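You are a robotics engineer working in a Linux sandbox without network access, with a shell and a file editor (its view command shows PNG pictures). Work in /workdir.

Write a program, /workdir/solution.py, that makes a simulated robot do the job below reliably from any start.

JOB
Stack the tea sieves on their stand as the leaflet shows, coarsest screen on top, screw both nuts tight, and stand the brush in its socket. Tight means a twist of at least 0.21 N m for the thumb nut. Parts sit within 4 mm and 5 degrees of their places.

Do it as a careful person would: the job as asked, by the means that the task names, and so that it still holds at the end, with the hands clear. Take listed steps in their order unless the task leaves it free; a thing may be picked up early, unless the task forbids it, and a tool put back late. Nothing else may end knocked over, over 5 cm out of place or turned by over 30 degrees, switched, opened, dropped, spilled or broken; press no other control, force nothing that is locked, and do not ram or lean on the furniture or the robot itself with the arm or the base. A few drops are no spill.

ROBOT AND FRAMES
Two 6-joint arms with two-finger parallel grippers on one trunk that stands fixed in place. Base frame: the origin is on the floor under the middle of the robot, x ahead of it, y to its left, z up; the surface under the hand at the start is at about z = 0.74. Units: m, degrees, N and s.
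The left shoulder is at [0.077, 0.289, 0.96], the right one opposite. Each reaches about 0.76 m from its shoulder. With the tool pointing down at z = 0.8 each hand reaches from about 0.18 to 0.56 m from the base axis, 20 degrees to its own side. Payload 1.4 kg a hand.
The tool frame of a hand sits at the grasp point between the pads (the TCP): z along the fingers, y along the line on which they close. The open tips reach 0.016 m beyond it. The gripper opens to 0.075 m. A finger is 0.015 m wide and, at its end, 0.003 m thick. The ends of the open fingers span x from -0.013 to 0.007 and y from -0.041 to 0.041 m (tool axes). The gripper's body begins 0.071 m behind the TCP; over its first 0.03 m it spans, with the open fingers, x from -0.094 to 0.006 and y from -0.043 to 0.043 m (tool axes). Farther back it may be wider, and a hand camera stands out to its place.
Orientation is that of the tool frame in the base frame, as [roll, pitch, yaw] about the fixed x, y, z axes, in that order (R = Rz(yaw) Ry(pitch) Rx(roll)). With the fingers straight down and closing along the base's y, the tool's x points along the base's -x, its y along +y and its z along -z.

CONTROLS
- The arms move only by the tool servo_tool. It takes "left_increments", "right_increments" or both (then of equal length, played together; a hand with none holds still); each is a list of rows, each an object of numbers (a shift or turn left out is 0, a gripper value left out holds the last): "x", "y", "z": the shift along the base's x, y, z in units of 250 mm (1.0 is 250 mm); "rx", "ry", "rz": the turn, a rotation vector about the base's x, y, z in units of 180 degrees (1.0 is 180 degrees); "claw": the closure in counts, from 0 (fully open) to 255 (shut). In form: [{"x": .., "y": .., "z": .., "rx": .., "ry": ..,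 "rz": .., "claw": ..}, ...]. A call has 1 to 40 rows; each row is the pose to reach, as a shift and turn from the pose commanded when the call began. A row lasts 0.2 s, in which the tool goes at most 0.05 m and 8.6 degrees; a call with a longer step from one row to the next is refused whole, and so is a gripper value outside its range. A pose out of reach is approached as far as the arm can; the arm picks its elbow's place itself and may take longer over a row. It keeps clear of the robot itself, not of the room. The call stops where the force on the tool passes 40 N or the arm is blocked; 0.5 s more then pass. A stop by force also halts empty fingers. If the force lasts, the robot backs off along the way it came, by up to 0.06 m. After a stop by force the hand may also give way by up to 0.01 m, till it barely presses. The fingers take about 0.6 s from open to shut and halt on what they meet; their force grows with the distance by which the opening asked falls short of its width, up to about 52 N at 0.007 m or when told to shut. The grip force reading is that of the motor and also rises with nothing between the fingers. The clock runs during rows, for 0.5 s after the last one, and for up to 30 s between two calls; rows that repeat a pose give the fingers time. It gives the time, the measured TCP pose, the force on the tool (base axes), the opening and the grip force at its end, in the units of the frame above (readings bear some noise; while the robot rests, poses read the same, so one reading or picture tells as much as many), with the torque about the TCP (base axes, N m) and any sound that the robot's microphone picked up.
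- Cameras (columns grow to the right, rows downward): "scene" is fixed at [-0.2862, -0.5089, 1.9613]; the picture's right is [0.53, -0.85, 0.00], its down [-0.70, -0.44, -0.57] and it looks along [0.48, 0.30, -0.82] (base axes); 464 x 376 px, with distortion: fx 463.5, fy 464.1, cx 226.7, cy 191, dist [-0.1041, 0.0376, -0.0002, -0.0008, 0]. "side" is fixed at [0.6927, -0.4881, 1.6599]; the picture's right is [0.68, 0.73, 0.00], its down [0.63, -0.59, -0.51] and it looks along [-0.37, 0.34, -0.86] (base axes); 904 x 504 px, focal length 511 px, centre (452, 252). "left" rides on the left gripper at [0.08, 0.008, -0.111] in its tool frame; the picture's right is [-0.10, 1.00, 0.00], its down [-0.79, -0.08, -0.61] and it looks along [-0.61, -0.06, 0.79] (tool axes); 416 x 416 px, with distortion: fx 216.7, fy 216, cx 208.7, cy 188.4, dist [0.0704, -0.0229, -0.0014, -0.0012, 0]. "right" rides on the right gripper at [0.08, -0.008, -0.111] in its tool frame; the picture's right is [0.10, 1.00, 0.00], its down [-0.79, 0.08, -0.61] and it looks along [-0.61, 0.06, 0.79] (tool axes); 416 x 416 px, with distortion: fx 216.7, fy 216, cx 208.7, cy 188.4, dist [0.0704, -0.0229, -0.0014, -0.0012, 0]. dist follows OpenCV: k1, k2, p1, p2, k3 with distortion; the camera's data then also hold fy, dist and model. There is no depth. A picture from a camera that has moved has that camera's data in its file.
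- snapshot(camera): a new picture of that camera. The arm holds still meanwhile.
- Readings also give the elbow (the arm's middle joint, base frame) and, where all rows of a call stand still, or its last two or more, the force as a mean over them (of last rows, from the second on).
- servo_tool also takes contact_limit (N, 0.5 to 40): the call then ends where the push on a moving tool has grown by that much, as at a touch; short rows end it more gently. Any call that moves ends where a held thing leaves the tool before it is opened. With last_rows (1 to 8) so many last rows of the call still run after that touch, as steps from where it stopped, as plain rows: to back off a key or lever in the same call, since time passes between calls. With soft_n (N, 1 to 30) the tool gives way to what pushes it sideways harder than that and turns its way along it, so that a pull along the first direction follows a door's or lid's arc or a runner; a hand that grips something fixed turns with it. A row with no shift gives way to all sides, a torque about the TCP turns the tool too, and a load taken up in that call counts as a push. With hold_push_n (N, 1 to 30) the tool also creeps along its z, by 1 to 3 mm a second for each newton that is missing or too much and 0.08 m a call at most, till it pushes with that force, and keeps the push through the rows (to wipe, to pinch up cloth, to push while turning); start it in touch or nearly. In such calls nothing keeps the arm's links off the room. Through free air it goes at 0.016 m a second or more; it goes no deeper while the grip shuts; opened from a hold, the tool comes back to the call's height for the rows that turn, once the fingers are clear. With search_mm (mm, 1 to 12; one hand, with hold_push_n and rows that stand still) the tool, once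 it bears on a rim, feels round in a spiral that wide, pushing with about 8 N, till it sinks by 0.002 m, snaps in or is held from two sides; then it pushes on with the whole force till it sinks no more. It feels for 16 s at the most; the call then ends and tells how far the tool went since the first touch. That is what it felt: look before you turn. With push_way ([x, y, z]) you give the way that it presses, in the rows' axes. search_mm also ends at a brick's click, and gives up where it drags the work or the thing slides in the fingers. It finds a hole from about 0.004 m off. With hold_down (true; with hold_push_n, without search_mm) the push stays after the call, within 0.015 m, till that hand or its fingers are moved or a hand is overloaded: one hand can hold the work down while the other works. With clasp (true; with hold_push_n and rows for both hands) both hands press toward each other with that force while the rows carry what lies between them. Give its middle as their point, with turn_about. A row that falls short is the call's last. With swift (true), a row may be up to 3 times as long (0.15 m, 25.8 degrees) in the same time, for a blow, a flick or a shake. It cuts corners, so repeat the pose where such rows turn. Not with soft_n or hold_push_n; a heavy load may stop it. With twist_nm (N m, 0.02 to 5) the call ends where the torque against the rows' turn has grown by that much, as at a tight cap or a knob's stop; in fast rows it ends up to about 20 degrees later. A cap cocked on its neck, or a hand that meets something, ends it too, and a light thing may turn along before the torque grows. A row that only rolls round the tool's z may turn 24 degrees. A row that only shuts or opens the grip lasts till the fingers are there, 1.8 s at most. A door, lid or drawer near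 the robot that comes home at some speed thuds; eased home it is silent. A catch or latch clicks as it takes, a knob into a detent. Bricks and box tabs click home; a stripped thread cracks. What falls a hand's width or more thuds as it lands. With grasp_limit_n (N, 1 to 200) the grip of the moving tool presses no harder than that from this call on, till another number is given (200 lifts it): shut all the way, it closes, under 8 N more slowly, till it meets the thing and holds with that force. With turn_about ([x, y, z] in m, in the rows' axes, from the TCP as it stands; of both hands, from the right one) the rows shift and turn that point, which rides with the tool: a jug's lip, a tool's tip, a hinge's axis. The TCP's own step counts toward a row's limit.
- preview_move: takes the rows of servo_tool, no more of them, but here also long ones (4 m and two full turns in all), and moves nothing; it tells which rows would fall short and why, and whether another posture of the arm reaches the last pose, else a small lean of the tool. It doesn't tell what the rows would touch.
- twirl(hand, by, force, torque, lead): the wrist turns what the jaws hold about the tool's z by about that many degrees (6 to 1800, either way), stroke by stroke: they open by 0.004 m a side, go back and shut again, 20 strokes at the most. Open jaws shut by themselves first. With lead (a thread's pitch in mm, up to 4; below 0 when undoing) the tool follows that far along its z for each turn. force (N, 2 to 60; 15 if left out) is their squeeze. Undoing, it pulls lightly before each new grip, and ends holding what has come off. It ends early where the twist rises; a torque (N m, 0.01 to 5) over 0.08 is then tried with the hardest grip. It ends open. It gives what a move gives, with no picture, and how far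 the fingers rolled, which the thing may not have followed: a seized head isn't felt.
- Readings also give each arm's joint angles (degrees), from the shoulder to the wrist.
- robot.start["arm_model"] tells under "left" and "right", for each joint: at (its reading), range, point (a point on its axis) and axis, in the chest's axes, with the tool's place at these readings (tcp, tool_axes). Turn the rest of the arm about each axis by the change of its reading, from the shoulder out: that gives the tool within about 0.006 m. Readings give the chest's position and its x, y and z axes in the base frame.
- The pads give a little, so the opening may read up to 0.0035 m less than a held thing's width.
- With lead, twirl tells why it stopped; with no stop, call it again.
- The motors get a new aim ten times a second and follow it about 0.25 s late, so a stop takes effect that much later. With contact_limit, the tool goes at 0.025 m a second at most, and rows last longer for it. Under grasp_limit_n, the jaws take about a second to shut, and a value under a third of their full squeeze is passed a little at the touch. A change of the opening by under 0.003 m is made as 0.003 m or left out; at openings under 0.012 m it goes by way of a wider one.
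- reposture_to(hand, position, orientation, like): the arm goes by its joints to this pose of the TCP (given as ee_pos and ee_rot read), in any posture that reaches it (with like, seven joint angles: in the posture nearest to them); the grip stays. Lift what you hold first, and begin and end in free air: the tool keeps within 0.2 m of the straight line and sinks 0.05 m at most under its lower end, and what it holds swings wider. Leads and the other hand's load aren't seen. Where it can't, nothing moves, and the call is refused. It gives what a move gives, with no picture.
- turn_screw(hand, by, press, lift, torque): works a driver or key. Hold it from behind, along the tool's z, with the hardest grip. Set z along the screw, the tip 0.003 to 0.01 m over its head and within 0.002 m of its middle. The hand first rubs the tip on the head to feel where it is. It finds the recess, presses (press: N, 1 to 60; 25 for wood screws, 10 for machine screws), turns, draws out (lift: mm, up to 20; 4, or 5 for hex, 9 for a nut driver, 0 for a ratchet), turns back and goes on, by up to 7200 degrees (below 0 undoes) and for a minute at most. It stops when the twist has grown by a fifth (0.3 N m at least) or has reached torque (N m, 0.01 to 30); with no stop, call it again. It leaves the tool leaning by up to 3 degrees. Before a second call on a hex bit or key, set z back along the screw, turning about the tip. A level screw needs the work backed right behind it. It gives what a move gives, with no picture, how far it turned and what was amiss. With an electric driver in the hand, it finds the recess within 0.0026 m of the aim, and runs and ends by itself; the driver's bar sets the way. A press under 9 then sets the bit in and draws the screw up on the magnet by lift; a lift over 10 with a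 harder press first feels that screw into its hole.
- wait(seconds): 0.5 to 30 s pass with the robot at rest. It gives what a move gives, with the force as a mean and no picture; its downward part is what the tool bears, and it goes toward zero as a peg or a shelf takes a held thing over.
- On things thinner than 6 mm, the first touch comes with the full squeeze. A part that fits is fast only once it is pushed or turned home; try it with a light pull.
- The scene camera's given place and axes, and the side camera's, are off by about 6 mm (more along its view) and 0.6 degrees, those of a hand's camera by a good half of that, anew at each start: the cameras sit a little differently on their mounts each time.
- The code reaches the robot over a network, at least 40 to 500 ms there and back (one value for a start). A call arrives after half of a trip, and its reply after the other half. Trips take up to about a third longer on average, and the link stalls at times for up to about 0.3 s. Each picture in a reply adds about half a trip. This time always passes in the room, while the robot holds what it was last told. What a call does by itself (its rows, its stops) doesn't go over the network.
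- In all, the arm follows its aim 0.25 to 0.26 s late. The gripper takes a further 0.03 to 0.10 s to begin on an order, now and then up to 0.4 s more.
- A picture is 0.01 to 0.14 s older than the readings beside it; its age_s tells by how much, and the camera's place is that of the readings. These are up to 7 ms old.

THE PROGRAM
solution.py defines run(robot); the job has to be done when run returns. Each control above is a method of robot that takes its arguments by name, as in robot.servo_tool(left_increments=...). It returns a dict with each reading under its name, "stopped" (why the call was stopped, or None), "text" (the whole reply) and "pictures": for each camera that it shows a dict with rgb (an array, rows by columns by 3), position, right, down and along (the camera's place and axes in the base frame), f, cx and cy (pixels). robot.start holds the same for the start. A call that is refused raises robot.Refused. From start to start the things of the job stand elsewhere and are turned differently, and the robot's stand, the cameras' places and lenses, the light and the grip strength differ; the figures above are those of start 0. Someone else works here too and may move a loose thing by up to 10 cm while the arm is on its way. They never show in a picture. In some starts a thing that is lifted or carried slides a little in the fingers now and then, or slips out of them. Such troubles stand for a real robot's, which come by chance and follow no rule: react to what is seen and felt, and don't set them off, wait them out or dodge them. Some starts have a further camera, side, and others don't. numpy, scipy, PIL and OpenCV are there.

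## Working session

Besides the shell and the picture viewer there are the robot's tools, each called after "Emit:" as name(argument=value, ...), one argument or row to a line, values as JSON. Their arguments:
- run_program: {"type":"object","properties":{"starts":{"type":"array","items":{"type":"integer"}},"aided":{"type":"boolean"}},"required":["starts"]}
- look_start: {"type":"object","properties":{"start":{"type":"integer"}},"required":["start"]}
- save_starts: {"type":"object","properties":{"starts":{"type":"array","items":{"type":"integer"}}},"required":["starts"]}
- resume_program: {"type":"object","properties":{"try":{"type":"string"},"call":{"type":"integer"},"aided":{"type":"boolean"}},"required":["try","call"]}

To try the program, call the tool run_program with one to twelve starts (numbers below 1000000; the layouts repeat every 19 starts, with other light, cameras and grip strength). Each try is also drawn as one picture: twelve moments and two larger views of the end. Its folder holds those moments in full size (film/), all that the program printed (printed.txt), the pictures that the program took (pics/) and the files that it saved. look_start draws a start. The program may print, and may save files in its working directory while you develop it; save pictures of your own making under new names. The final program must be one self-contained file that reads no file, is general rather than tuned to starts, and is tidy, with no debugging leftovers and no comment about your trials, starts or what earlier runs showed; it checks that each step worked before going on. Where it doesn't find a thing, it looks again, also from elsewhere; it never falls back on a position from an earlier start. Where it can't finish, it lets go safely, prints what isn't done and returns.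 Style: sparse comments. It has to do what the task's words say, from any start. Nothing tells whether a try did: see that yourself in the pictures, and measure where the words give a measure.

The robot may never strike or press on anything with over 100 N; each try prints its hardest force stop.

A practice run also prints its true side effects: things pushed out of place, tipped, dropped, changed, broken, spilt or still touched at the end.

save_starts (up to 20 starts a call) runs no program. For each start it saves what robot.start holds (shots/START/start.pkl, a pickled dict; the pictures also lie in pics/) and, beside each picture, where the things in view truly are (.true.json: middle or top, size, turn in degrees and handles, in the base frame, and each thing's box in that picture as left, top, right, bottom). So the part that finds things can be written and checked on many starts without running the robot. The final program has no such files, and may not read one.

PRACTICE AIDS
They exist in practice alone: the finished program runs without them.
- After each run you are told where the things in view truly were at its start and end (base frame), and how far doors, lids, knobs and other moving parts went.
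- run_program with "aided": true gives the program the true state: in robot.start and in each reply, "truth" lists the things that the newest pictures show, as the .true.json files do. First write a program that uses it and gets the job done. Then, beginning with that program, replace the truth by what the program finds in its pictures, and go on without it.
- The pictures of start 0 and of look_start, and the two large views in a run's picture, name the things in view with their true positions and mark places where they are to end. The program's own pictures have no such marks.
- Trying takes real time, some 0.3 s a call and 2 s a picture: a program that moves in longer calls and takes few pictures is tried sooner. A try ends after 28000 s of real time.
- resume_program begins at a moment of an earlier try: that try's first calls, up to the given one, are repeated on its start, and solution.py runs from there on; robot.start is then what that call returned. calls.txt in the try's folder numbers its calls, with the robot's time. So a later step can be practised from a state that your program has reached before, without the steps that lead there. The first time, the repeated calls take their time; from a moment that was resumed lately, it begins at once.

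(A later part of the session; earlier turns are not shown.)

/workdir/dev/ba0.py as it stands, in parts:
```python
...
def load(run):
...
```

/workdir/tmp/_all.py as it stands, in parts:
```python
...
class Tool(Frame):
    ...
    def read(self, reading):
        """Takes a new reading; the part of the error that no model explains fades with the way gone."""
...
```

```bash
cd /workdir; for s in 19 21 22 24 28 30 35; do echo "== $s"; grep -v -E "stroke|wring|^mark" runs/018_start$s/printed.txt | grep -B2 -A1 -E "Trying|find|survey" | cut -c1-150 | head -40; done
```

```text
== 19
@12 survey, unknown: []
@12 pan left [465. 340. 744.] tilt 30 az 1
== 21
@24 survey, unknown: ['pan']
@24 find pan
@47 pan left [560. 482. 744.] tilt 30 az 37
== 22
@10 survey, unknown: []
@10 pan left [494. 432. 744.] tilt 30 az -1
--
@424 screw right tilt 42 248 364
@486 brush left [290.  -7. 744.] tilt 36 az 29
Trying again, as the brush is not where it was
@491 find brush
@493 brush left [292.  -7. 743.] tilt 36 az 39
Trying again, as the brush is not where it was
@496 find brush
@498 brush left [292.  -7. 743.] tilt 36 az 39
Trying again, as the brush is not where it was
@501 find brush
@503 brush left [292.  -7. 742.] tilt 36 az 39
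Trying again, as the brush is not where it was
@506 find brush
@508 brush left [292.  -6. 742.] tilt 36 az 39
Trying again, as the brush is not where it was
@511 find brush
@513 brush left [292.  -6. 741.] tilt 36 az 39
Trying again, as the brush is not where it was
@516 find brush
@518 brush left [293.  -6. 740.] tilt 36 az 39
Trying again, as the brush is not where it was
@521 find brush
@523 brush left [293.  -6. 740.] tilt 36 az 39
== 24
@10 survey, unknown: []
@10 pan left [603. 390. 744.] tilt 30 az 5
   @20 held 0.0046 0.88 tilt 1.3 ('T', 598, 390, 790, 92.0, 1)
   @21 over [ 2.6 -2.1 26.9] tilt 0.2 az -73 roll 0
Trying again, as the stand is not where it was
   @24 over [-0.8 -0.4 25.8] tilt 0.4 az -6 roll 0
@31 find stand
@33 pan left [603. 391. 744.] tilt 30 az 5
== 28
@12 survey, unknown: []
@12 pan left [547. 296. 744.] tilt 30 az 1
   @24 held 0.0044 0.76 tilt 0.6 ('T', 548, 290, 790, 92.0, 0)
   @26 over [ 2.3 -0.2 27.9] tilt 0.5 az -81 roll 0
Trying again, as the stand is not where it was
   @30 over [ 1.4 -0.  24.3] tilt 0.7 az 1 roll 0
@37 find stand
@39 pan left [548. 296. 745.] tilt 30 az 1
--
@336 screw left tilt 42 0 120
@486 brush right [ 355. -148.  745.] tilt 54 az 70
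Trying again, as the grip on the brush missed
@498 brush right [ 356. -148.  745.] tilt 60 az -21
== 30
@10 survey, unknown: []
@10 pan left [560. 442. 744.] tilt 30 az -3
--
   @32 left True [-0.2 -0.5  0.2] tilt 0.1 0.80 0.78 ('T', 546, 115, 765, 13.0, 0)
@32 ring left [431. 310. 744.] tilt 30 az 1
Trying again, as the ring slipped out of the fingers
@40 find ring
@42 ring left [432. 305. 745.] tilt 30 az 0
--
@255 screw left tilt 42 12 116
@330 nut left [371. 100. 744.] tilt 22 az -17
Trying again, as the nut is not where it was
@332 nut left [372. 170. 743.] tilt 22 az -26
   @341 held 0.0289 0.72 tilt 1.4 ('T', 352, 165, 788, 91.0, 1)
Trying again, as the nut slipped out of the fingers
@342 find nut
@348 nut left [440. 187. 740.] tilt 22 az -20
Trying again, as the nut is not where it was
@353 find nut
@357 nut left [440. 187. 739.] tilt 14 az -20
Trying again, as the grip on the nut missed
@366 nut left [440. 187. 739.] tilt 15 az 40
Trying again, as the fingers didn't get round the nut
Trying again, as the nut is out of reach
Trying again, as the nut is out of reach
STOPPED, as the nut is out of reach. Not done: 3
== 35
@24 survey, unknown: ['brush']
@24 pan left [408. 397. 744.] tilt 36 az -24
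--
   @339 left True [-0.6 -0.2 -1. ] tilt 0.2 0.97 0.94 ('T', 373, 97, 911, -10.0, 0)
@339 screw left tilt 22 262 382
@400 find brush
STOPPED, as the brush can't be found. Not done: 1
```

```bash
cd /workdir; cat dev/rp.py dev/calls.py dev/mont.py; grep -v -E "stroke|wring|^mark" runs/018_start24/printed.txt | cut -c1-140
```

```text
"""Replays a run with its own solution.py: rp.py RUN [first call] [last call] [scale] -> tmp/a.png; env CODE=file replays other code."""
import sys,os,pickle,io,contextlib
sys.path.insert(0,'/workdir/dev')
from mont import montage, write
RUN=sys.argv[1]; arg=lambda k,d: float(sys.argv[k]) if len(sys.argv)>k else d
FIRST,LAST,SCALE=int(arg(2,0)),int(arg(3,1e6)),arg(4,1.3)
_src=open(os.environ.get('CODE',f'/workdir/runs/{RUN}/solution.py')).read()
exec(compile(_src,'solution.py','exec'))
np.set_printoptions(precision=2,suppress=True,linewidth=170)
_lib=open('/workdir/dev/lib.py').read(); exec(_lib[_lib.index('NAME='):])
LOG,MARKS=pickle.load(open(f'/workdir/runs/{RUN}/log.pkl','rb'))
class End(BaseException): pass
class Replay:
    Refused=type('Refused',(Exception,),{})
    def __init__(s): s.start=LOG[0][2]; s.log=[LOG[0]]; s.marks={}
    def __getattr__(s,name):
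        def call(**kw):
            k=len(s.log)
            if k>=len(LOG) or k>LAST: raise End()
            if LOG[k][0]!=name: print('DIVERGED at',k,name,LOG[k][0]); raise End()
            s.log.append(LOG[k]); return LOG[k][2]
        return call
R=Replay(); IMS=[]; LB=[]; SNAPS=[]
_track=World.track
def track(w,pic,*a,**k):
    r=_track(w,pic,*a,**k); k=len(R.log)-1; globals()['W']=w
    if k>=FIRST and LOG[k][0]=='snapshot':
        shot=LOG[k][2]['pictures'][LOG[k][1]['camera']]
        IMS.append(overlay(w,pic,shot['rgb'],SCALE,rows=262) if not os.environ.get('RAW') else cv2.resize((255*(shot['rgb'][:262]/255)**.7).astype(np.uint8),None,fx=SCALE,fy=SCALE,interpolation=cv2.INTER_CUBIC)); LB.append(k)
        if 'HOOK' in globals(): HOOK(w,pic,k)
        if os.environ.get('V'): print(' @',k,' '.join(f'{t.name}:{t.match.quality:.2f}/{t.match.likeness:.2f}/{t.match.surprise:.0f}/{t.match.count}{"" if t.seen else "!"}' for t in w.things if t.match and t.match.count))
    return r
World.track=track
if os.environ.get('HOOK'): exec(open(os.environ['HOOK']).read())
try:
    with contextlib.redirect_stdout(io.StringIO() if os.environ.get('Q') else sys.stdout): main(R)
except End: pass
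except Trouble as e: print('Trouble',e)
if 'DONE' in globals(): DONE()
if IMS and not os.environ.get('NOPIC'): write('/workdir/tmp/a.png',montage(IMS[-int(os.environ.get('N',12)):],int(1700//(416*SCALE)),1,LB[-int(os.environ.get('N',12)):]))
"""calls.py RUN first last: prints the calls of a run."""
import pickle,numpy as np,sys
LOG,M=pickle.load(open(f'/workdir/runs/{sys.argv[1]}/log.pkl','rb'))
a,b=int(sys.argv[2]),int(sys.argv[3])
print('marks',sorted(M))
for k in range(a,min(b+1,len(LOG))):
    n,kw,r=LOG[k]
    key=[x for x in kw if 'increments' in x]
    s=str({x:kw[x] for x in kw if 'increments' not in x} or '')
    if key:
        rows=kw[key[0]]; h=key[0].split('_')[0]; l=rows[-1]
        s+=f" {h} n={len(rows)} d={np.round([l['x']*250,l['y']*250,l['z']*250],1)} r={np.round([l['rx']*180,l['ry']*180,l['rz']*180],1)} claw={l.get('claw')} pos={r[h+'_ee_pos']} rot={r[h+'_ee_rot']} F={r[h+'_ft_force']} M={r[h+'_wrist_torque']} w={r[h+'_grip_width']}"
    print(k,r.get('t'),n[:5],s,r.get('stopped') or '',*[r[x] for x in r if 'reach' in x or 'sound' in x or 'heard' in x])
import sys, pickle, numpy as np, cv2
def montage(ims, cols=4, scale=1.0, labels=None):
    ims=[cv2.resize(i,None,fx=scale,fy=scale,interpolation=cv2.INTER_CUBIC) if scale!=1 else i.copy() for i in ims]
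    h=max(i.shape[0] for i in ims); w=max(i.shape[1] for i in ims)
    rows=(len(ims)+cols-1)//cols
    W=np.zeros((rows*h,cols*w,3),np.uint8)
    for k,i in enumerate(ims):
        i=np.ascontiguousarray(i)
        if labels is not None: cv2.putText(i,str(labels[k]),(4,i.shape[0]-8),cv2.FONT_HERSHEY_SIMPLEX,0.5,(255,255,0),1)
        W[k//cols*h:k//cols*h+i.shape[0],k%cols*w:k%cols*w+i.shape[1]]=i
    return W
def write(path, rgb): cv2.imwrite(path, rgb[...,::-1])
@10 survey, unknown: []
@10 pan left [603. 390. 744.] tilt 30 az 5
   @20 held 0.0046 0.88 tilt 1.3 ('T', 598, 390, 790, 92.0, 1)
   @21 over [ 2.6 -2.1 26.9] tilt 0.2 az -73 roll 0
Trying again, as the stand is not where it was
   @24 over [-0.8 -0.4 25.8] tilt 0.4 az -6 roll 0
@31 find stand
@33 pan left [603. 391. 744.] tilt 30 az 5
   @42 held 0.003 0.89 tilt 0.9 ('T', 601, 391, 787, 85.0, 1)
   @44 over [ 1.7  0.2 27.5] tilt 0.5 az -73 roll 0
      @49 touch [1.8 1.4 3.1] tilt 0.4 0.91 0.84 ('T', 595, 24, 769, 7.0, 1) -0.2
      @50 drag [-0.5  0.3  1.4] tilt 1.6 0.91 0.84 ('T', 592, 25, 767, 7.0, 2) -0.7
      @51 back [ 0.4 -0.   0.5] tilt 0.7 0.91 0.84 ('T', 592, 25, 766, 7.0, 1) -0.6
   @54 left True [-0.7 -0.2 -0.1] tilt 0.1 0.81 0.78 ('T', 593, 25, 765, 7.0, 0)
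@54 ring left [600. 258. 744.] tilt 30 az -5
   @64 held 0.0039 0.86 tilt 1.0 ('T', 597, 258, 797, 92.0, 1)
   @65 over [ 0.7 -2.8 31.5] tilt 0.3 az -72 roll 0
      @72 touch [0.8 1.3 4.7] tilt 0.3 0.79 0.91 ('T', 593, 25, 797, 25.0, 0) -0.7
      @73 drag [0.  0.3 2.2] tilt 1.6 0.79 0.91 ('T', 592, 25, 794, 25.0, 2) -1.2
      @74 back [ 0.1 -0.1  0.5] tilt 0.4 0.79 0.91 ('T', 592, 25, 793, 25.0, 0) -0.9
   @77 left True [-0.6 -0.6  0.1] tilt 0.2 0.88 0.90 ('T', 592, 25, 793, 25.0, 0)
@77 fine screen right [ 463. -321.  744.] tilt 36 az -15
   @86 held 0.012 0.80 tilt 0.3 ('T', 465, -318, 785, -91.0, 1)
   @87 over [ 1.6  0.7 54.9] tilt 0.4 az 28 roll 0
      @93 touch [ 0.3 -0.5 25.5] tilt 0.0 0.80 0.93 ('T', 593, 25, 820, -47.0, 1) -0.6
      @94 down [-0.6  1.   7.1] tilt 0.6 0.80 0.93 ('T', 594, 26, 802, -47.0, 0) 0.3
      @95 down [0.  1.4 0.6] tilt 0.8 0.80 0.93 ('T', 594, 26, 795, -47.0, 0) 1.4
   @98 left True [-0.5  1.2  0.4] tilt 0.2 0.92 0.93 ('T', 594, 26, 795, -47.0, 0)
@98 ring left [469. 391. 744.] tilt 30 az 9
   @107 held 0.0041 0.82 tilt 0.9 ('T', 463, 389, 795, 93.0, 1)
   @108 over [ 0.7 -2.2 30.7] tilt 0.3 az -53 roll 0
      @113 touch [0.6 1.  3.4] tilt 0.1 0.78 0.95 ('T', 592, 25, 830, 31.0, 0) -0.1
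      @114 down [0.6 0.6 0.9] tilt 0.2 0.78 0.95 ('T', 592, 25, 827, 31.0, 0) 0.2
   @117 left True [0.1 0.1 0.2] tilt 0.1 0.86 0.95 ('T', 592, 25, 827, 31.0, 0)
@117 medium screen right [ 596. -180.  744.] tilt 42 az 16
   @126 held 0.012 0.74 tilt 0.3 ('T', 594, -177, 785, 108.0, 1)
   @127 over [ 0.3  0.5 52.3] tilt 0.2 az 28 roll 0
      @135 touch [ 0.2 -0.7 25.4] tilt 0.2 0.74 0.93 ('T', 593, 25, 853, 120.0, 1) 0.7
      @136 down [0.5 0.2 4.7] tilt 0.4 0.74 0.93 ('T', 594, 25, 833, 120.0, 1) 0.8
      @137 down [0.1 0.7 0.8] tilt 0.7 0.74 0.93 ('T', 594, 26, 830, 120.0, 1) 1.0
   @140 left True [-0.4  0.8  0.5] tilt 0.1 1.00 0.89 ('T', 594, 25, 829, 120.0, 0)
@140 ring left [469. 259. 744.] tilt 36 az -8
   @149 held 0.0035 0.82 tilt 0.5 ('T', 466, 258, 797, 93.0, 0)
   @150 over [ 1.3 -2.2 31.9] tilt 0.6 az -33 roll 0
      @158 touch [1.4 0.9 6.1] tilt 0.4 0.59! 0.83 ('T', 593, 24, 866, 68.0, 0) -0.6
      @159 drag [-2.   0.1  3.3] tilt 1.3 0.59! 0.83 ('T', 591, 26, 863, 68.0, 1) -1.6
      @160 back [-0.8  0.7  5.2] tilt 0.8 0.59! 0.83 ('T', 592, 26, 866, 68.0, 1) -4.4
      @166 touch [2.3 3.1 6.5] tilt 0.5 0.52! 0.87 ('T', 594, 23, 867, 68.0, 1) 0.5
      @167 drag [-0.1 -0.6  2.2] tilt 1.5 0.52! 0.87 ('T', 591, 26, 862, 68.0, 2) -1.6
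      @168 back [ 0.6 -0.3  1.5] tilt 0.8 0.52! 0.87 ('T', 591, 25, 862, 68.0, 1) -2.6
      @169 down [1.1 0.2 1.9] tilt 0.8 0.52! 0.87 ('T', 592, 25, 862, 68.0, 1) -0.4
      @170 down [0.6 0.3 0.9] tilt 0.7 0.52! 0.87 ('T', 592, 25, 862, 68.0, 1) -1.2
   @173 left True [ 0.3 -1.   0.7] tilt 0.5 0.62 0.86 ('T', 592, 25, 861, 68.0, 0)
@173 coarse screen left [ 470. -175.  744.] tilt 36 az -44
   @181 held 0.012 0.79 tilt 0.2 ('T', 472, -173, 784, 128.0, 1)
   @182 over [-0.3 -1.6 53.6] tilt 0.3 az -32 roll 0
      @190 touch [-0.7 -0.8 18.4] tilt 0.4 0.76 0.94 ('T', 591, 25, 881, 141.0, 1) -0.3
      @191 down [0.5 0.9 5.1] tilt 0.2 0.76 0.94 ('T', 594, 24, 868, 141.0, 1) 0.7
      @192 down [0.5 1.  0.4] tilt 0.2 0.76 0.94 ('T', 593, 24, 864, 141.0, 1) 0.7
   @195 left True [ 0.7  0.9 -0.3] tilt 0.3 0.92 0.94 ('T', 593, 24, 863, 141.0, 0)
@195 lid right [ 591. -304.  744.] tilt 42 az 1
   @204 held 0.0152 0.95 tilt 0.3 ('T', 591, -302, 792, 88.0, 0)
   @205 over [-0.1 -1.4 32.5] tilt 0.4 az 27 roll 0
      @214 touch [-0.3  0.5  2.2] tilt 0.1 0.94 0.93 ('T', 593, 24, 891, 115.0, 0) -0.6
      @215 down [-0.1  1.7  2.2] tilt 0.6 0.94 0.93 ('T', 593, 25, 891, 115.0, 0) 1.3
      @216 down [0.1 1.7 2.2] tilt 1.0 0.94 0.93 ('T', 593, 25, 891, 115.0, 1) 0.0
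      @223 touch [-2.3  4.9  7.6] tilt 1.2 0.94 0.94 ('T', 597, 26, 897, 115.0, 1) 1.3
      @224 drag [-0.6 -0.5  2.9] tilt 1.8 0.94 0.94 ('T', 592, 23, 892, 115.0, 1) -0.2
      @225 back [-0.6 -0.5  1.9] tilt 1.5 0.94 0.94 ('T', 592, 23, 892, 115.0, 1) -2.5
      @226 down [-0.3  0.1  1.9] tilt 1.4 0.94 0.94 ('T', 592, 24, 891, 115.0, 1) -2.5
      @227 down [-0.   1.2  2.1] tilt 1.4 0.94 0.94 ('T', 593, 24, 891, 115.0, 1) -1.3
   @230 left True [-0.1  1.1  0.2] tilt 0.3 0.96 0.89 ('T', 593, 24, 891, 115.0, 0)
@230 bar left [459.  53. 756.] tilt 42 az -90
   @239 held 0.0373 0.87 tilt 0.9 ('T', 456, 54, 791, -89.0, 0)
   @240 over [-1.6  0.1 47.2] tilt 12.1 az -92 roll 12
      @249 touch [ 2.2  1.8 25.6] tilt 12.6 0.99 - ('T', 594, 24, 916, -82.0, 13) 5.9
      @250 drag [-2.3 -0.  25.3] tilt 13.5 0.99 - ('T', 591, 26, 916, -82.0, 14) 0.6
      @251 back [-1.7  0.  25.3] tilt 13.2 0.99 - ('T', 591, 26, 916, -82.0, 13) -0.4
      @258 touch [ 2.6  0.5 16.2] tilt 12.1 1.00 - ('T', 592, 23, 907, -82.0, 12) -1.1
      @259 down [ 2.8  1.1 14.8] tilt 12.3 1.00 - ('T', 593, 23, 905, -82.0, 13) 0.5
      @260 down [ 2.9  1.  13.6] tilt 12.4 1.00 - ('T', 593, 23, 904, -82.0, 13) 0.8
   @263 left True [0.7 0.5 0.1] tilt 0.3 0.99 - ('T', 594, 23, 891, -82.0, 0)
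@263 nut right [403. 128. 744.] tilt 42 az 50
   @272 held 0.0285 0.73 tilt 1.0 ('T', 403, 127, 783, 92.0, 1)
   @273 over [-2.5  1.9 29.1] tilt 0.4 az 26 roll 0
      @283 touch [-0.1  0.4  1.3] tilt 0.2 0.42! 0.90 ('T', 605, -55, 911, 70.0, 0) 0.0
      @284 down [-0.2  0.4  1.3] tilt 0.3 0.42! 0.90 ('T', 605, -55, 911, 70.0, 0) -0.2
      @285 down [-0.2  0.4  1.2] tilt 0.3 0.42! 0.90 ('T', 605, -55, 911, 70.0, 0) 1.8
   @293 left True [0.2 0.3 0.9] tilt 0.2 0.62 - ('T', 605, -55, 911, 70.0, 0)
@293 screw right tilt 42 68 144
@393 nut left [404.  58. 744.] tilt 30 az -18
   @404 held 0.0285 0.67 tilt 0.8 ('T', 403, 59, 784, 90.0, 1)
   @405 over [ 0.2 -2.5 28.5] tilt 0.2 az -22 roll 0
      @417 touch [1.4 1.5 0.5] tilt 0.1 0.76 0.90 ('T', 581, 103, 911, 86.0, 0) 3.3
   @420 left True [ 0.6  1.7 -0.1] tilt 0.1 0.78 0.92 ('T', 581, 103, 911, 86.0, 0)
@420 screw left tilt 42 4 116
@490 brush right [403. -32. 744.] tilt 60 az 38
   @503 held 0.0154 0.97 tilt 1.0 ('T', 407, -33, 839, 98.0, 0)
   @504 over [ 0.2  2.9 53.7] tilt 1.0 az 28 roll 0
      @518 touch [-1.9  3.1 21.1] tilt 0.7 1.00 0.75 ('T', 561, -59, 821, 89.0, 3) 4.4
      @519 drag [ 1.6 -0.3 19.4] tilt 1.7 1.00 0.75 ('T', 558, -60, 819, 89.0, 1) -1.3
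      @520 back [ 1.2 -0.3 17.3] tilt 1.2 1.00 0.75 ('T', 558, -60, 817, 89.0, 1) 0.3
      @521 down [ 1.5 -0.6  1.5] tilt 0.9 1.00 0.75 ('T', 558, -60, 802, 89.0, 1) 1.5
      @522 down [ 1.8 -0.   0.1] tilt 1.0 1.00 0.75 ('T', 559, -60, 801, 89.0, 1) 1.7
   @525 left True [ 0.2 -0.3  0. ] tilt 0.1 0.92 0.80 ('T', 558, -61, 801, 89.0, 0)
DONE
calls 528 real 3079
```

```bash
cd /workdir; export OMP_NUM_THREADS=1; V=1 python dev/rp.py 018_start36 1 34 1.3 | cut -c1-260
```

```text
 @ 2 
 @ 4 stand:0.94/0.39/3/277 bar:0.96/0.48/1/106 nut:1.00/0.56/0/26 nut:1.00/0.58/0/27
 @ 6 stand:0.92/0.40/1/144 ring:1.00/0.52/1/104 bar:0.88/0.53/3/100 nut:1.00/0.57/0/27 nut:1.00/0.56/0/26
 @ 8 stand:0.90/0.41/0/182 ring:0.99/0.59/1/85 medium screen:1.00/0.75/0/24 bar:0.92/0.51/1/106 nut:1.00/0.55/0/26 nut:1.00/0.57/0/27 brush:0.86/0.39/1/26
 @ 10 ring:0.99/0.50/0/100 ring:0.97/0.60/1/103 ring:0.96/0.58/1/138
 @ 12 medium screen:1.00/0.74/1/65 coarse screen:1.00/0.73/1/69 bar:0.87/0.45/1/30
@12 survey, unknown: []
mark 12
@12 pan left [522. 288. 744.] tilt 30 az -5
 @ 16 pan:0.84/0.54/4/196 ring:0.97/0.59/0/207
 @ 18 pan:0.79/0.50/0/208 ring:0.93/0.53/0/194
 @ 22 pan:0.82/0.50/1/175 ring:0.92/0.55/2/202
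   @22 held 0.0045 0.82 tilt 0.6 ('T', 512, 290, 790, 89.0, 0)
   @23 over [ 0.  -0.6 27.2] tilt 0.4 az -80 roll 0
 @ 24 stand:0.43/0.14/3/149! pan:0.76/0.45/0/179 coarse screen:0.95/0.53/1/55 bar:0.79/0.36/3/141 brush:0.84/0.22/0/35
Trying again, as the stand is not where it was
 @ 25 stand:0.53/0.22/3/148! pan:0.76/0.46/0/175 coarse screen:0.95/0.53/0/55 bar:0.79/0.36/0/141 brush:0.77/0.21/0/36
   @26 over [-0.1 -1.1 22.7] tilt 0.3 az -6 roll 0
 @ 27 pan:0.81/0.50/0/175 ring:0.89/0.51/5/203
 @ 29 pan:0.81/0.52/0/178 ring:0.85/0.48/0/188
 @ 33 pan:0.81/0.50/0/204 ring:0.95/0.57/2/197
@33 find stand
```

View /workdir/tmp/a.png

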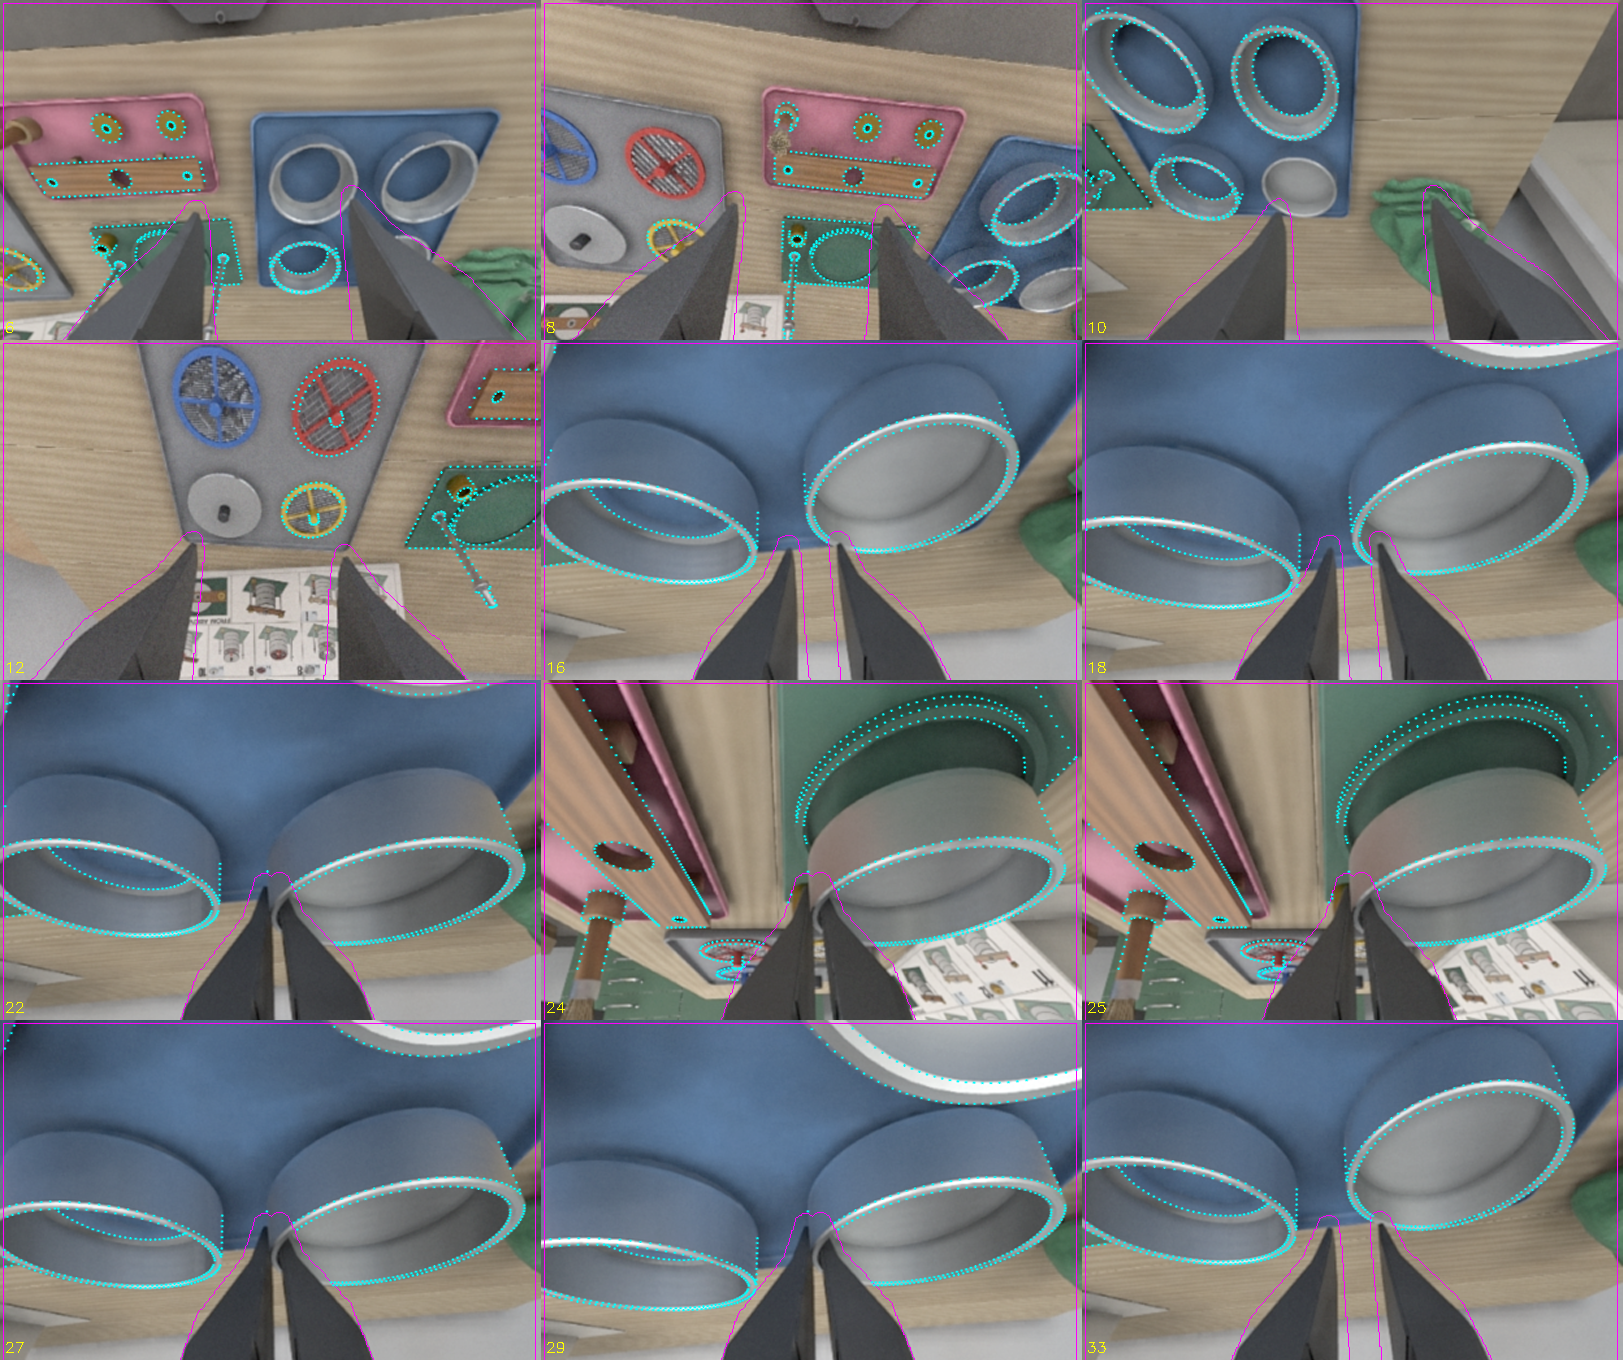

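```bash
cd /workdir; grep -v -E "stroke|wring|^mark" runs/018_start30/printed.txt | cut -c1-140 | sed -n '1,16p;60,100p'; python dev/calls.py 018_start30 36 41 | cut -c1-330; python dev/calls.py 018_start30 339 343 | cut -c1-330; cat runs/018_start30/calls.txt | sed -n '38,42p'; ls runs/018_start30
```

```text
@10 survey, unknown: []
@10 pan left [560. 442. 744.] tilt 30 az -3
   @20 held 0.0041 0.86 tilt 1.0 ('T', 547, 441, 790, 93.0, 1)
   @21 over [ 1.6 -0.5 26.5] tilt 0.3 az -82 roll 0
      @27 touch [1.2 1.3 3.4] tilt 0.4 0.82 0.65 ('T', 547, 115, 769, 14.0, 1) -0.5
      @28 drag [-1.6  0.8  1.1] tilt 1.4 0.82 0.65 ('T', 546, 116, 766, 13.0, 2) -2.1
      @29 back [-0.1  0.8  0.2] tilt 0.6 0.82 0.65 ('T', 546, 116, 766, 13.0, 1) -0.8
   @32 left True [-0.2 -0.5  0.2] tilt 0.1 0.80 0.78 ('T', 546, 115, 765, 13.0, 0)
@32 ring left [431. 310. 744.] tilt 30 az 1
Trying again, as the ring slipped out of the fingers
@40 find ring
@42 ring left [432. 305. 745.] tilt 30 az 0
   @50 held 0.0045 0.91 tilt 0.4 ('T', 411, 299, 798, 91.0, 0)
   @51 over [-1.  -2.  30.2] tilt 0.2 az -81 roll 0
      @58 touch [0.6 0.8 2.1] tilt 0.3 0.81 0.84 ('T', 546, 115, 795, 9.0, 1) -0.9
      @59 down [0.3 0.6 0.4] tilt 0.3 0.81 0.84 ('T', 546, 115, 794, 9.0, 1) -0.2
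      @207 down [0.3 0.1 0.3] tilt 0.1 0.99 0.89 ('T', 546, 117, 891, 122.0, 0) -1.9
   @210 left True [-0.3 -0.3 -0.5] tilt 0.5 0.96 0.92 ('T', 546, 117, 891, 122.0, 0)
@210 bar left [427.  95. 756.] tilt 36 az -90
   @218 held 0.0371 0.94 tilt 0.3 ('T', 407, 91, 794, -90.0, 0)
   @219 over [ 0.1  2.4 55.4] tilt 10.1 az -100 roll 9
      @227 touch [ 0.1  1.  14.4] tilt 9.1 0.96 - ('T', 546, 116, 905, -92.0, 9) 0.9
      @228 down [-0.8  1.7 12.4] tilt 9.1 0.96 - ('T', 547, 116, 904, -92.0, 9) -0.3
      @229 down [-0.4  1.5  9.5] tilt 9.2 0.96 - ('T', 547, 116, 900, -92.0, 9) 0.4
   @232 left True [-0.4  1.1  0.9] tilt 0.4 0.99 - ('T', 548, 116, 891, -92.0, 0)
@232 nut left [371. 100. 744.] tilt 36 az -30
   @240 held 0.0293 0.78 tilt 1.4 ('T', 353, 97, 784, 90.0, 0)
   @241 over [-0.4 -1.2 29.5] tilt 0.3 az -23 roll 0
      @252 touch [-0.1  0.7  0.6] tilt 0.3 0.47! 0.97 ('T', 544, 36, 911, 97.0, 0) -1.0
   @255 left True [0.7 0.7 0.8] tilt 0.3 0.67 - ('T', 544, 36, 911, 97.0, 0)
@255 screw left tilt 42 12 116
@330 nut left [371. 100. 744.] tilt 22 az -17
Trying again, as the nut is not where it was
@332 nut left [372. 170. 743.] tilt 22 az -26
   @341 held 0.0289 0.72 tilt 1.4 ('T', 352, 165, 788, 91.0, 1)
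Trying again, as the nut slipped out of the fingers
@342 find nut
@348 nut left [440. 187. 740.] tilt 22 az -20
Trying again, as the nut is not where it was
@353 find nut
@357 nut left [440. 187. 739.] tilt 14 az -20
Trying again, as the grip on the nut missed
@366 nut left [440. 187. 739.] tilt 15 az 40
Trying again, as the fingers didn't get round the nut
Trying again, as the nut is out of reach
Trying again, as the nut is out of reach
STOPPED, as the nut is out of reach. Not done: 3
calls 379 real 1845
marks [10, 32, 62, 86, 109, 129, 147, 169, 210, 232, 255, 330]
36 None snaps {'camera': 'left'} 
37 66.8 servo  left n=5 d=[ -0.7  -0.6 -21.9] r=[-0.1  0.1 -0.5] claw=None pos=[0.4158, 0.263, 0.7753] rot=[178.3, 25.2, 178.3] F=[0.1, -0.1, 1.5] M=[-0.01, 0.01, -0.06] w=0.0221 
38 69.3 servo {'grasp_limit_n': 35} left n=2 d=[0. 0. 0.] r=[0. 0. 0.] claw=255 pos=[0.4154, 0.264, 0.7741] rot=[178.3, 25.2, 178.0] F=[1.1, -0.5, 0.8] M=[-0.02, 0.03, 0.06] w=0.0047 
39 71.7 servo  left n=3 d=[ 7.1 -0.9 40.3] r=[ 0.1 -1.3 -0.1] claw=None pos=[0.4209, 0.2637, 0.8133] rot=[178.1, 26.3, 178.0] F=[0.1, 0.3, 0.2] M=[0.05, -0.03, 0.0] w=0.0 stopped in row 3 (left hand): the held thing left the tool; the commanded pose is now the measured one
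40 73.1 servo  left n=3 d=[ 0.2  0.  40. ] r=[0. 0. 0.] claw=None pos=[0.4212, 0.2644, 0.8514] rot=[178.0, 26.2, 178.0] F=[-0.1, -0.5, -0.5] M=[-0.03, -0.03, 0.01] w=0.0 
41 74.9 servo  left n=5 d=[-88.8  38.7  65.1] r=[-1.  16.  -1.1] claw=0 pos=[0.3324, 0.3025, 0.9155] rot=[179.6, 10.2, 177.4] F=[0.1, -0.1, -1.0] M=[-0.04, -0.07, -0.04] w=0.075 
marks [10, 32, 62, 86, 109, 129, 147, 169, 210, 232, 255, 330]
339 659.5 servo {'grasp_limit_n': 35} left n=2 d=[0. 0. 0.] r=[0. 0. 0.] claw=255 pos=[0.3537, 0.1738, 0.7586] rot=[-179.8, 17.5, 152.2] F=[0.2, -1.3, 1.0] M=[0.01, -0.07, 0.02] w=0.0289 
340 661.0 servo  left n=3 d=[ 0.3 -0.3 36.7] r=[-0.1  0.2  1.1] claw=None pos=[0.3508, 0.1731, 0.7944] rot=[-179.6, 17.2, 153.1] F=[-1.6, 1.8, -0.8] M=[0.0, 0.0, -0.02] w=0.0289 
341 None snaps {'camera': 'left'} 
342 664.2 servo  left n=16 d=[192.1  25.8 152.8] r=[-0.8 -1.5 13.3] claw=None pos=[0.413, 0.176, 0.8615] rot=[-179.2, 17.8, 153.7] F=[0.0, -0.1, -0.3] M=[0.0, -0.01, -0.01] w=0.0 stopped in row 5 (left hand): the held thing left the tool; the commanded pose is now the measured one
343 666.1 servo  left n=5 d=[-86.3  23.4  57.7] r=[3.8 6.5 3.7] claw=0 pos=[0.3274, 0.1988, 0.9181] rot=[-179.7, 10.7, 157.2] F=[1.5, -0.3, -0.4] M=[-0.03, -0.04, -0.03] w=0.075 
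38 69.3 s servo_tool
39 71.7 s servo_tool
40 73.1 s servo_tool
41 74.9 s servo_tool
42 75.2 s snapshot
calls.txt
film
film.png
log.pkl
pics
printed.txt
solution.py
```

```bash
cd /workdir; cat > dev/tr.py <<'E'
"""tr.py RUN [pattern]: prints when things truly moved without being near a hand (aided runs)."""
import pickle,numpy as np,sys
LOG,M=pickle.load(open(f'/workdir/runs/{sys.argv[1]}/log.pkl','rb'))
pat=sys.argv[2] if len(sys.argv)>2 else ''
known=[]
for k,(n,kw,r) in enumerate(LOG):
    for t in r.get('truth') or []:
        if pat not in t['name']: continue
        c=np.array(t['centre']); hs=[np.array(r.get(h+'_ee_pos',[9,9,9])) for h in ('left','right')]
        if any(m[0]==t['name'] and np.linalg.norm(m[1]-c)<.003 for m in known): continue
        d=min(np.linalg.norm(h-c) for h in hs)
        if c[2]<.80 and not (d<.075 and t.get('tilt',0)<20 and 'tray' not in t['name']):
            if k>14: print(k,r.get('t'),t['name'],np.round(c*1e3),t['yaw'],t.get('tilt'),'hand %.3f'%d)
            known.append((t['name'],c))
E
for s in 19 21 22 24 28 30 35; do echo == $s; python dev/tr.py 018_start$s | grep -v -E "shirt|leaflet"| head -24; done
```

```text
== 19
22 None catch pan [445. 339. 792.] 92.0 1 hand 14.682
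24 None catch pan [464.  15. 789.] 8.0 0 hand 14.867
26 None catch pan [465.  11. 781.] 8.0 1 hand 14.873
38 None catch pan [464.  11. 765.] 8.0 0 hand 14.882
46 None sieve ring [314. 340. 798.] 93.0 1 hand 14.755
60 None sieve ring [465.  11. 793.] -13.0 0 hand 14.866
69 None fine screen [ 328. -377.  787.] 89.0 1 hand 15.185
82 None fine screen [464.  11. 795.] 111.0 0 hand 14.866
90 None sieve ring [316. 207. 793.] 89.0 1 hand 14.835
108 None medium screen [ 456. -256.  787.] 109.0 0 hand 15.038
129 None sieve ring [449. 210. 797.] 90.0 1 hand 14.754
150 None coarse screen [ 331. -253.  789.] 129.0 0 hand 15.106
168 None sieve lid [ 454. -380.  793.] 89.0 0 hand 15.112
185 None clamp bar [300. -45. 794.] -92.0 0 hand 14.995
209 None thumb nut [249. -36. 784.] 87.0 1 hand 15.024
305 616.2 screen brush [ 249. -127.  794.] 87.0 0 hand 0.177
305 616.2 clamp tray [285. -44. 752.] -93.0 0 hand 0.097
307 None thumb nut [252.  33. 787.] 88.0 0 hand 14.980
== 21
== 22
20 None catch pan [498. 430. 790.] 89.0 0 hand 14.599
22 None catch pan [512. 109. 791.] 10.0 0 hand 14.781
24 None catch pan [512. 105. 781.] 10.0 0 hand 14.789
34 None catch pan [513. 104. 765.] 10.0 0 hand 14.798
43 None sieve ring [359. 308. 799.] 89.0 0 hand 14.747
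52 92.4 sieve ring [513. 104. 793.] 6.0 0 hand 0.076
62 None fine screen [ 364. -277.  789.] 88.0 0 hand 15.102
75 None fine screen [515. 106. 795.] 55.0 0 hand 14.779
84 None sieve ring [492. 299. 798.] 87.0 1 hand 14.675
102 None medium screen [ 494. -155.  783.] 108.0 1 hand 14.956
121 None sieve ring [372. 440. 799.] 87.0 1 hand 14.662
144 None coarse screen [ 370. -151.  784.] 128.0 1 hand 15.024
164 None sieve lid [ 490. -281.  794.] 88.0 0 hand 15.030
184 None clamp bar [355.  77. 793.] -91.0 0 hand 14.890
208 347.6 screen brush [299. -10. 794.] 89.0 0 hand 0.091
208 347.6 clamp tray [331.  74. 752.] -91.0 0 hand 0.041
211 351.8 screen brush [306.  -9. 794.] 89.0 0 hand 0.090
211 351.8 thumb nut [306. 150. 752.] 89.0 0 hand 0.076
211 351.8 clamp tray [338.  76. 752.] -91.0 0 hand 0.047
212 353.4 screen brush [301.  -8. 795.] 88.0 1 hand 0.088
212 353.4 clamp tray [334.  76. 752.] -92.0 0 hand 0.067
213 None thumb nut [298.  79. 785.] 93.0 0 hand 14.926
358 None thumb nut [302. 153. 781.] 88.0 0 hand 14.882
== 24
20 None catch pan [598. 390. 790.] 92.0 1 hand 14.565
22 None catch pan [590.  20. 790.] 15.0 0 hand 14.791
25 None catch pan [600. 389. 784.] 81.0 1 hand 14.567
27 None catch pan [603. 390. 766.] 81.0 1 hand 14.575
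42 None catch pan [601. 391. 787.] 85.0 1 hand 14.564
45 None catch pan [593.  21. 792.] 7.0 0 hand 14.788
47 None catch pan [593.  25. 779.] 7.0 0 hand 14.792
54 None catch pan [593.  25. 765.] 7.0 0 hand 14.800
64 None sieve ring [597. 258. 797.] 92.0 1 hand 14.640
77 None sieve ring [592.  25. 793.] 25.0 0 hand 14.785
86 None fine screen [ 465. -318.  785.] -91.0 1 hand 15.072
98 None fine screen [594.  26. 795.] -47.0 0 hand 14.782
107 None sieve ring [463. 389. 795.] 93.0 1 hand 14.641
126 None medium screen [ 594. -177.  785.] 108.0 1 hand 14.912
149 None sieve ring [466. 258. 797.] 93.0 0 hand 14.715
181 None coarse screen [ 472. -173.  784.] 128.0 1 hand 14.979
204 None sieve lid [ 591. -302.  792.] 88.0 0 hand 14.987
239 None clamp bar [456.  54. 791.] -89.0 0 hand 14.846
272 None thumb nut [403. 127. 783.] 92.0 1 hand 14.838
404 None thumb nut [403.  59. 784.] 90.0 1 hand 14.878
== 28
24 None catch pan [548. 290. 790.] 92.0 0 hand 14.653
27 None catch pan [527. -65. 789.] 10.0 2 hand 14.879
31 None catch pan [550. 292. 783.] 92.0 1 hand 14.654
33 None catch pan [548. 291. 764.] 92.0 0 hand 14.667
51 None catch pan [528. -66. 793.] 15.0 0 hand 14.877
53 None catch pan [526. -63. 780.] 15.0 0 hand 14.883
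65 None catch pan [527. -63. 765.] 16.0 0 hand 14.891
73 None sieve ring [549. 159. 796.] 91.0 0 hand 14.727
83 139.5 sieve ring [527. -63. 793.] 28.0 0 hand 0.076
93 None fine screen [ 420. -397.  788.] 90.0 0 hand 15.145
103 None fine screen [529. -62. 795.] 111.0 0 hand 14.873
112 None sieve ring [415. 160. 796.] 93.0 0 hand 14.804
131 None medium screen [ 545. -272.  786.] 110.0 1 hand 14.998
151 None sieve ring [415. 290. 797.] 93.0 0 hand 14.726
172 None coarse screen [ 418. -272.  789.] 130.0 1 hand 15.068
191 None sieve lid [ 545. -396.  792.] 90.0 0 hand 15.071
209 None clamp bar [401. -62. 792.] -86.0 0 hand 14.948
235 None thumb nut [340.   6. 784.] 95.0 1 hand 14.946
316 595.4 screen brush [ 360. -152.  795.] 94.0 1 hand 0.089
316 595.4 clamp tray [384. -65. 752.] -86.0 0 hand 0.047
318 None thumb nut [345. -64. 781.] 96.0 0 hand 14.987
== 30
20 None catch pan [547. 441. 790.] 93.0 1 hand 14.564
22 None catch pan [546. 117. 791.] 14.0 0 hand 14.757
24 None catch pan [546. 117. 780.] 14.0 0 hand 14.763
32 None catch pan [546. 115. 765.] 13.0 0 hand 14.773
40 73.1 sieve ring [415. 300. 765.] 88.0 0 hand 0.094
50 None sieve ring [411. 299. 798.] 91.0 0 hand 14.722
62 None sieve ring [546. 115. 793.] 9.0 0 hand 14.757
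71 None fine screen [ 416. -251.  790.] 92.0 1 hand 15.056
86 None fine screen [548. 115. 795.] 108.0 0 hand 14.755
95 None sieve ring [417. 440. 797.] 92.0 1 hand 14.637
118 None medium screen [ 539. -124.  782.] 112.0 1 hand 14.912
137 None sieve ring [549. 310. 794.] 90.0 1 hand 14.638
155 None coarse screen [ 415. -127.  784.] 132.0 1 hand 14.984
179 None sieve lid [ 543. -249.  789.] 91.0 1 hand 14.983
181 None sieve lid [ 418. -128.  779.] 111.0 1 hand 14.985
184 None sieve lid [ 416. -128.  768.] 111.0 0 hand 14.992
188 None sieve lid [ 416. -128.  761.] 110.0 0 hand 14.996
197 None sieve lid [ 415. -126.  793.] 110.0 0 hand 14.978
218 None clamp bar [407.  91. 794.] -90.0 0 hand 14.851
240 None thumb nut [353.  97. 784.] 90.0 0 hand 14.884
341 None thumb nut [352. 165. 788.] 91.0 1 hand 14.842
342 664.2 thumb nut [424. 183. 752.] 169.0 180 hand 0.110
364 706.1 screen brush [331.  13. 795.] 83.0 0 hand 0.203
364 706.1 clamp tray [373.  93. 752.] -98.0 0 hand 0.110
== 35Traceback (most recent call last):
  File "/workdir/dev/tr.py", line 13, in <module>
    if k>14: print(k,r.get('t'),t['name'],np.round(c*1e3),t['yaw'],t.get('tilt'),'hand %.3f'%d)
                                                          ~^^^^^^^
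KeyError: 'yaw'
Traceback (most recent call last):
  File "/workdir/dev/tr.py", line 13, in <module>
    if k>14: print(k,r.get('t'),t['name'],np.round(c*1e3),t['yaw'],t.get('tilt'),'hand %.3f'%d)
                                                          ~^^^^^^^
KeyError: 'yaw'
```

```bash
cd /workdir; for s in 19 21 22 24 28 30 35; do echo "== $s"; python - <<E
import re
L=open('runs/018_start$s/printed.txt').read().split('\n')
out=[];tot=0;prev=None
for l in L:
    if ' screw ' in l:
        if out: print(' '.join(out))
        out=[l.split(' screw ')[1]+':'];tot=0;prev=last;fr=[]
    m=re.search(r"\('T', \d+, \d+, (\d+), (-?[\d.]+)",l)
    if m: last=float(m.group(2))
    m2=re.search(r"(stroke|wring) (\d+) M (\S+) b (\S+)",l)
    if m2:
        d=(prev-last+30)%360-30; tot+=d; prev=last
        if m2.group(1)=='stroke' and 'torque' not in l: out.append(m2.group(3).replace('0.','.'))
        else: out.append(('\n   S' if m2.group(1)=='stroke' else '')+f"[{m2.group(4)} {m2.group(3).replace('0.','.')} {tot:.0f}]")
print(' '.join(out))
E
done
```

```text
== 19
right tilt 22 62 182: .18 .18 .18 .20 .11 .16 .14 .13 .16 .12 .18 .13 .17 .10 .05 .12 .17 .09 
   S[166 -.16 0] [138 .19 0] [133 .36 0] [131 .43 0] [127 .40 0] [125 .58 0] [123 .61 0]
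left tilt 22 10 130: .17 .12 .17 .14 .10 .15 .14 .09 .10 .18 .16 .15 .17 .07 .08 .12 .08 
   S[16 -.13 2166] [87 .27 2166] [83 .22 2167] [80 .13 2167] [75 .35 2168] 
   S[131 .00 2168] [86 .30 2168] [83 .23 2168] [79 .22 2168] [76 .23 2168] [74 .41 2169] [72 .46 2170] [69 .54 2172] [66 .54 2174]
== 21
left tilt 42 4 116: .20 .17 -.02 .00 .18 .19 .11 .24 .26 .21 .16 .19 .15 -.02 .18 .26 .24 .21 .20 
   S[71 -.06 2163] [76 .31 2167] [74 .36 2169] [71 .67 2171] [68 .47 2173] [79 .17 2173] [76 .22 2173] [73 .19 2173] [71 .34 2173] [68 .42 2173] [66 .52 2175] [63 .62 2177]
left tilt 22 14 134: .20 .09 .18 .16 .15 .11 .13 .19 .17 .05 .18 .10 .14 .14 .12 .18 .11 
   S[17 -.10 2166] [91 .45 2168] [88 .36 2169] [85 .36 2169] [82 .29 2169] [94 .28 2169] [92 .52 2171] [89 .51 2172]
== 22
left tilt 22 194 314: .11 .11 .11 .13 .10 .10 .16 .09 .02 .13 .09 .04 .12 .17 .14 .15 .15 .12 
   S[299 -.07 2164] [270 .41 2164] [268 .36 2166] [265 .41 2168] [263 .65 2170] [260 .57 2172]
right tilt 42 248 364: .19 .17 .19 .10 .09 .19 .19 .20 .13 .19 .13 -.13 .19 .13 .14 .16 .12 .16 
   S[288 -.13 2168] [322 .13 2168] [317 .36 2170] [314 .39 2171] [312 .42 2173] [309 .80 2175] [306 .57 2177]
== 24
right tilt 42 68 144: .09 .25 [121 .08 0] [115 .09 0] [109 .02 0] [103 .06 0] .20 .13 .10 .11 .19 .19 .11 .19 .03 .06 .02 .21 .19 -.01 .10 .20 .14 .18 .23 .03 .23 .22 .20 .31 [121 .07 0] [115 .08 0] [109 .07 0] [103 .08 0] .22 -.10 
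   S[126 -.01 0] [123 .33 0] [120 .38 0] [117 .50 0] [115 .54 0]
left tilt 42 4 116: .14 .20 .15 .17 .08 .17 .09 .18 .12 .10 .18 .19 .15 -.00 -.05 .14 .09 .23 .23 
   S[60 -.18 2163] [77 .31 2167] [74 .28 2169] [72 .48 2171] [68 .45 2171] [65 .47 2171] [62 .28 2172] [80 .30 2172] [78 .54 2174] [75 .60 2175]
== 28
right tilt 22 52 172: .06 .10 .12 .08 .03 .08 .14 .12 .10 .12 .06 .07 .03 .05 .08 .07 .09 .08 
   S[165 -.12 0] [129 .43 0] [127 .53 0]
left tilt 42 0 120: .29 [75 .06 125] [69 .09 131] [63 .16 137] [57 .12 143] -.04 .02 .02 .12 .20 [75 .15 751] [69 .08 757] [63 .09 763] [57 .04 769] .14 .19 .17 .19 .30 [75 .11 1378] [69 .09 1384] [63 .03 1390] [57 .09 1396] .29 [75 .07 1520] [69 .07 1526] [63 .11 1532] [57 .11 1538] .01 .02 .04 .30 [75 .06 2015] [69 .04 2021] [63 .09 2027] [57 .10 2033] .28 [75 .12 2159] [70 .21 2164] [67 .30 2167] [64 .48 2169] [60 .11 2173] [78 .08 2175] [75 .08 2177] [72 .19 2181] [69 .19 2183] [66 .19 2186] [63 .18 2189] [61 .11 2192] [57 .22 2195] [54 .20 2198] [51 .35 2201] [49 .23 2203] [46 .24 2206] [43 .15 2209] [79 .27 2209] [76 .22 2212] [73 .25 2212] [70 .22 2212] [67 .28 2215] [64 .21 2218] [61 .31 2221] [58 .30 2224] [55 .35 2226] [52 .30 2229] [49 .25 2232] [46 .36 2235] [43 .30 2237] [40 .29 2240] [37 .31 2243] [34 .35 2246] [31 .32 2249] [28 .43 2252] [25 .37 2255] [22 .34 2258] [19 .40 2261] [16 .64 2264] [13 .56 2266]
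== 30
left tilt 42 12 116: .07 .13 .21 .04 .24 .18 .24 .09 .25 .19 -.10 .24 .11 .10 .22 .12 .17 .19 .08 -.06 
   S[16 -.15 2167] [80 .21 2167] [73 .17 2173] [67 .19 2179] [61 .16 2185] 
   S[115 -.10 2187] [82 .63 2187] [79 .55 2188]
== 35
left tilt 30 274 394: .15 .10 .08 .05 .13 .02 .17 .20 .14 .17 .19 .10 .02 -.08 .06 .16 .15 .20 
   S[375 -.12 2162] [350 .25 2163] [347 .17 2163] [342 .34 2167] [339 .44 2169] [336 .57 2170] [334 .51 2172]
left tilt 22 262 382: .06 .11 .12 .15 .05 .11 .12 .12 .13 .14 .10 .11 .13 .11 .08 .15 .09 
   S[268 -.13 2164] [339 .32 2166] [336 .33 2166] [332 .19 2166] [329 .18 2166] [327 .38 2166] [325 .43 2167] [322 .53 2169] [319 .55 2171]
```

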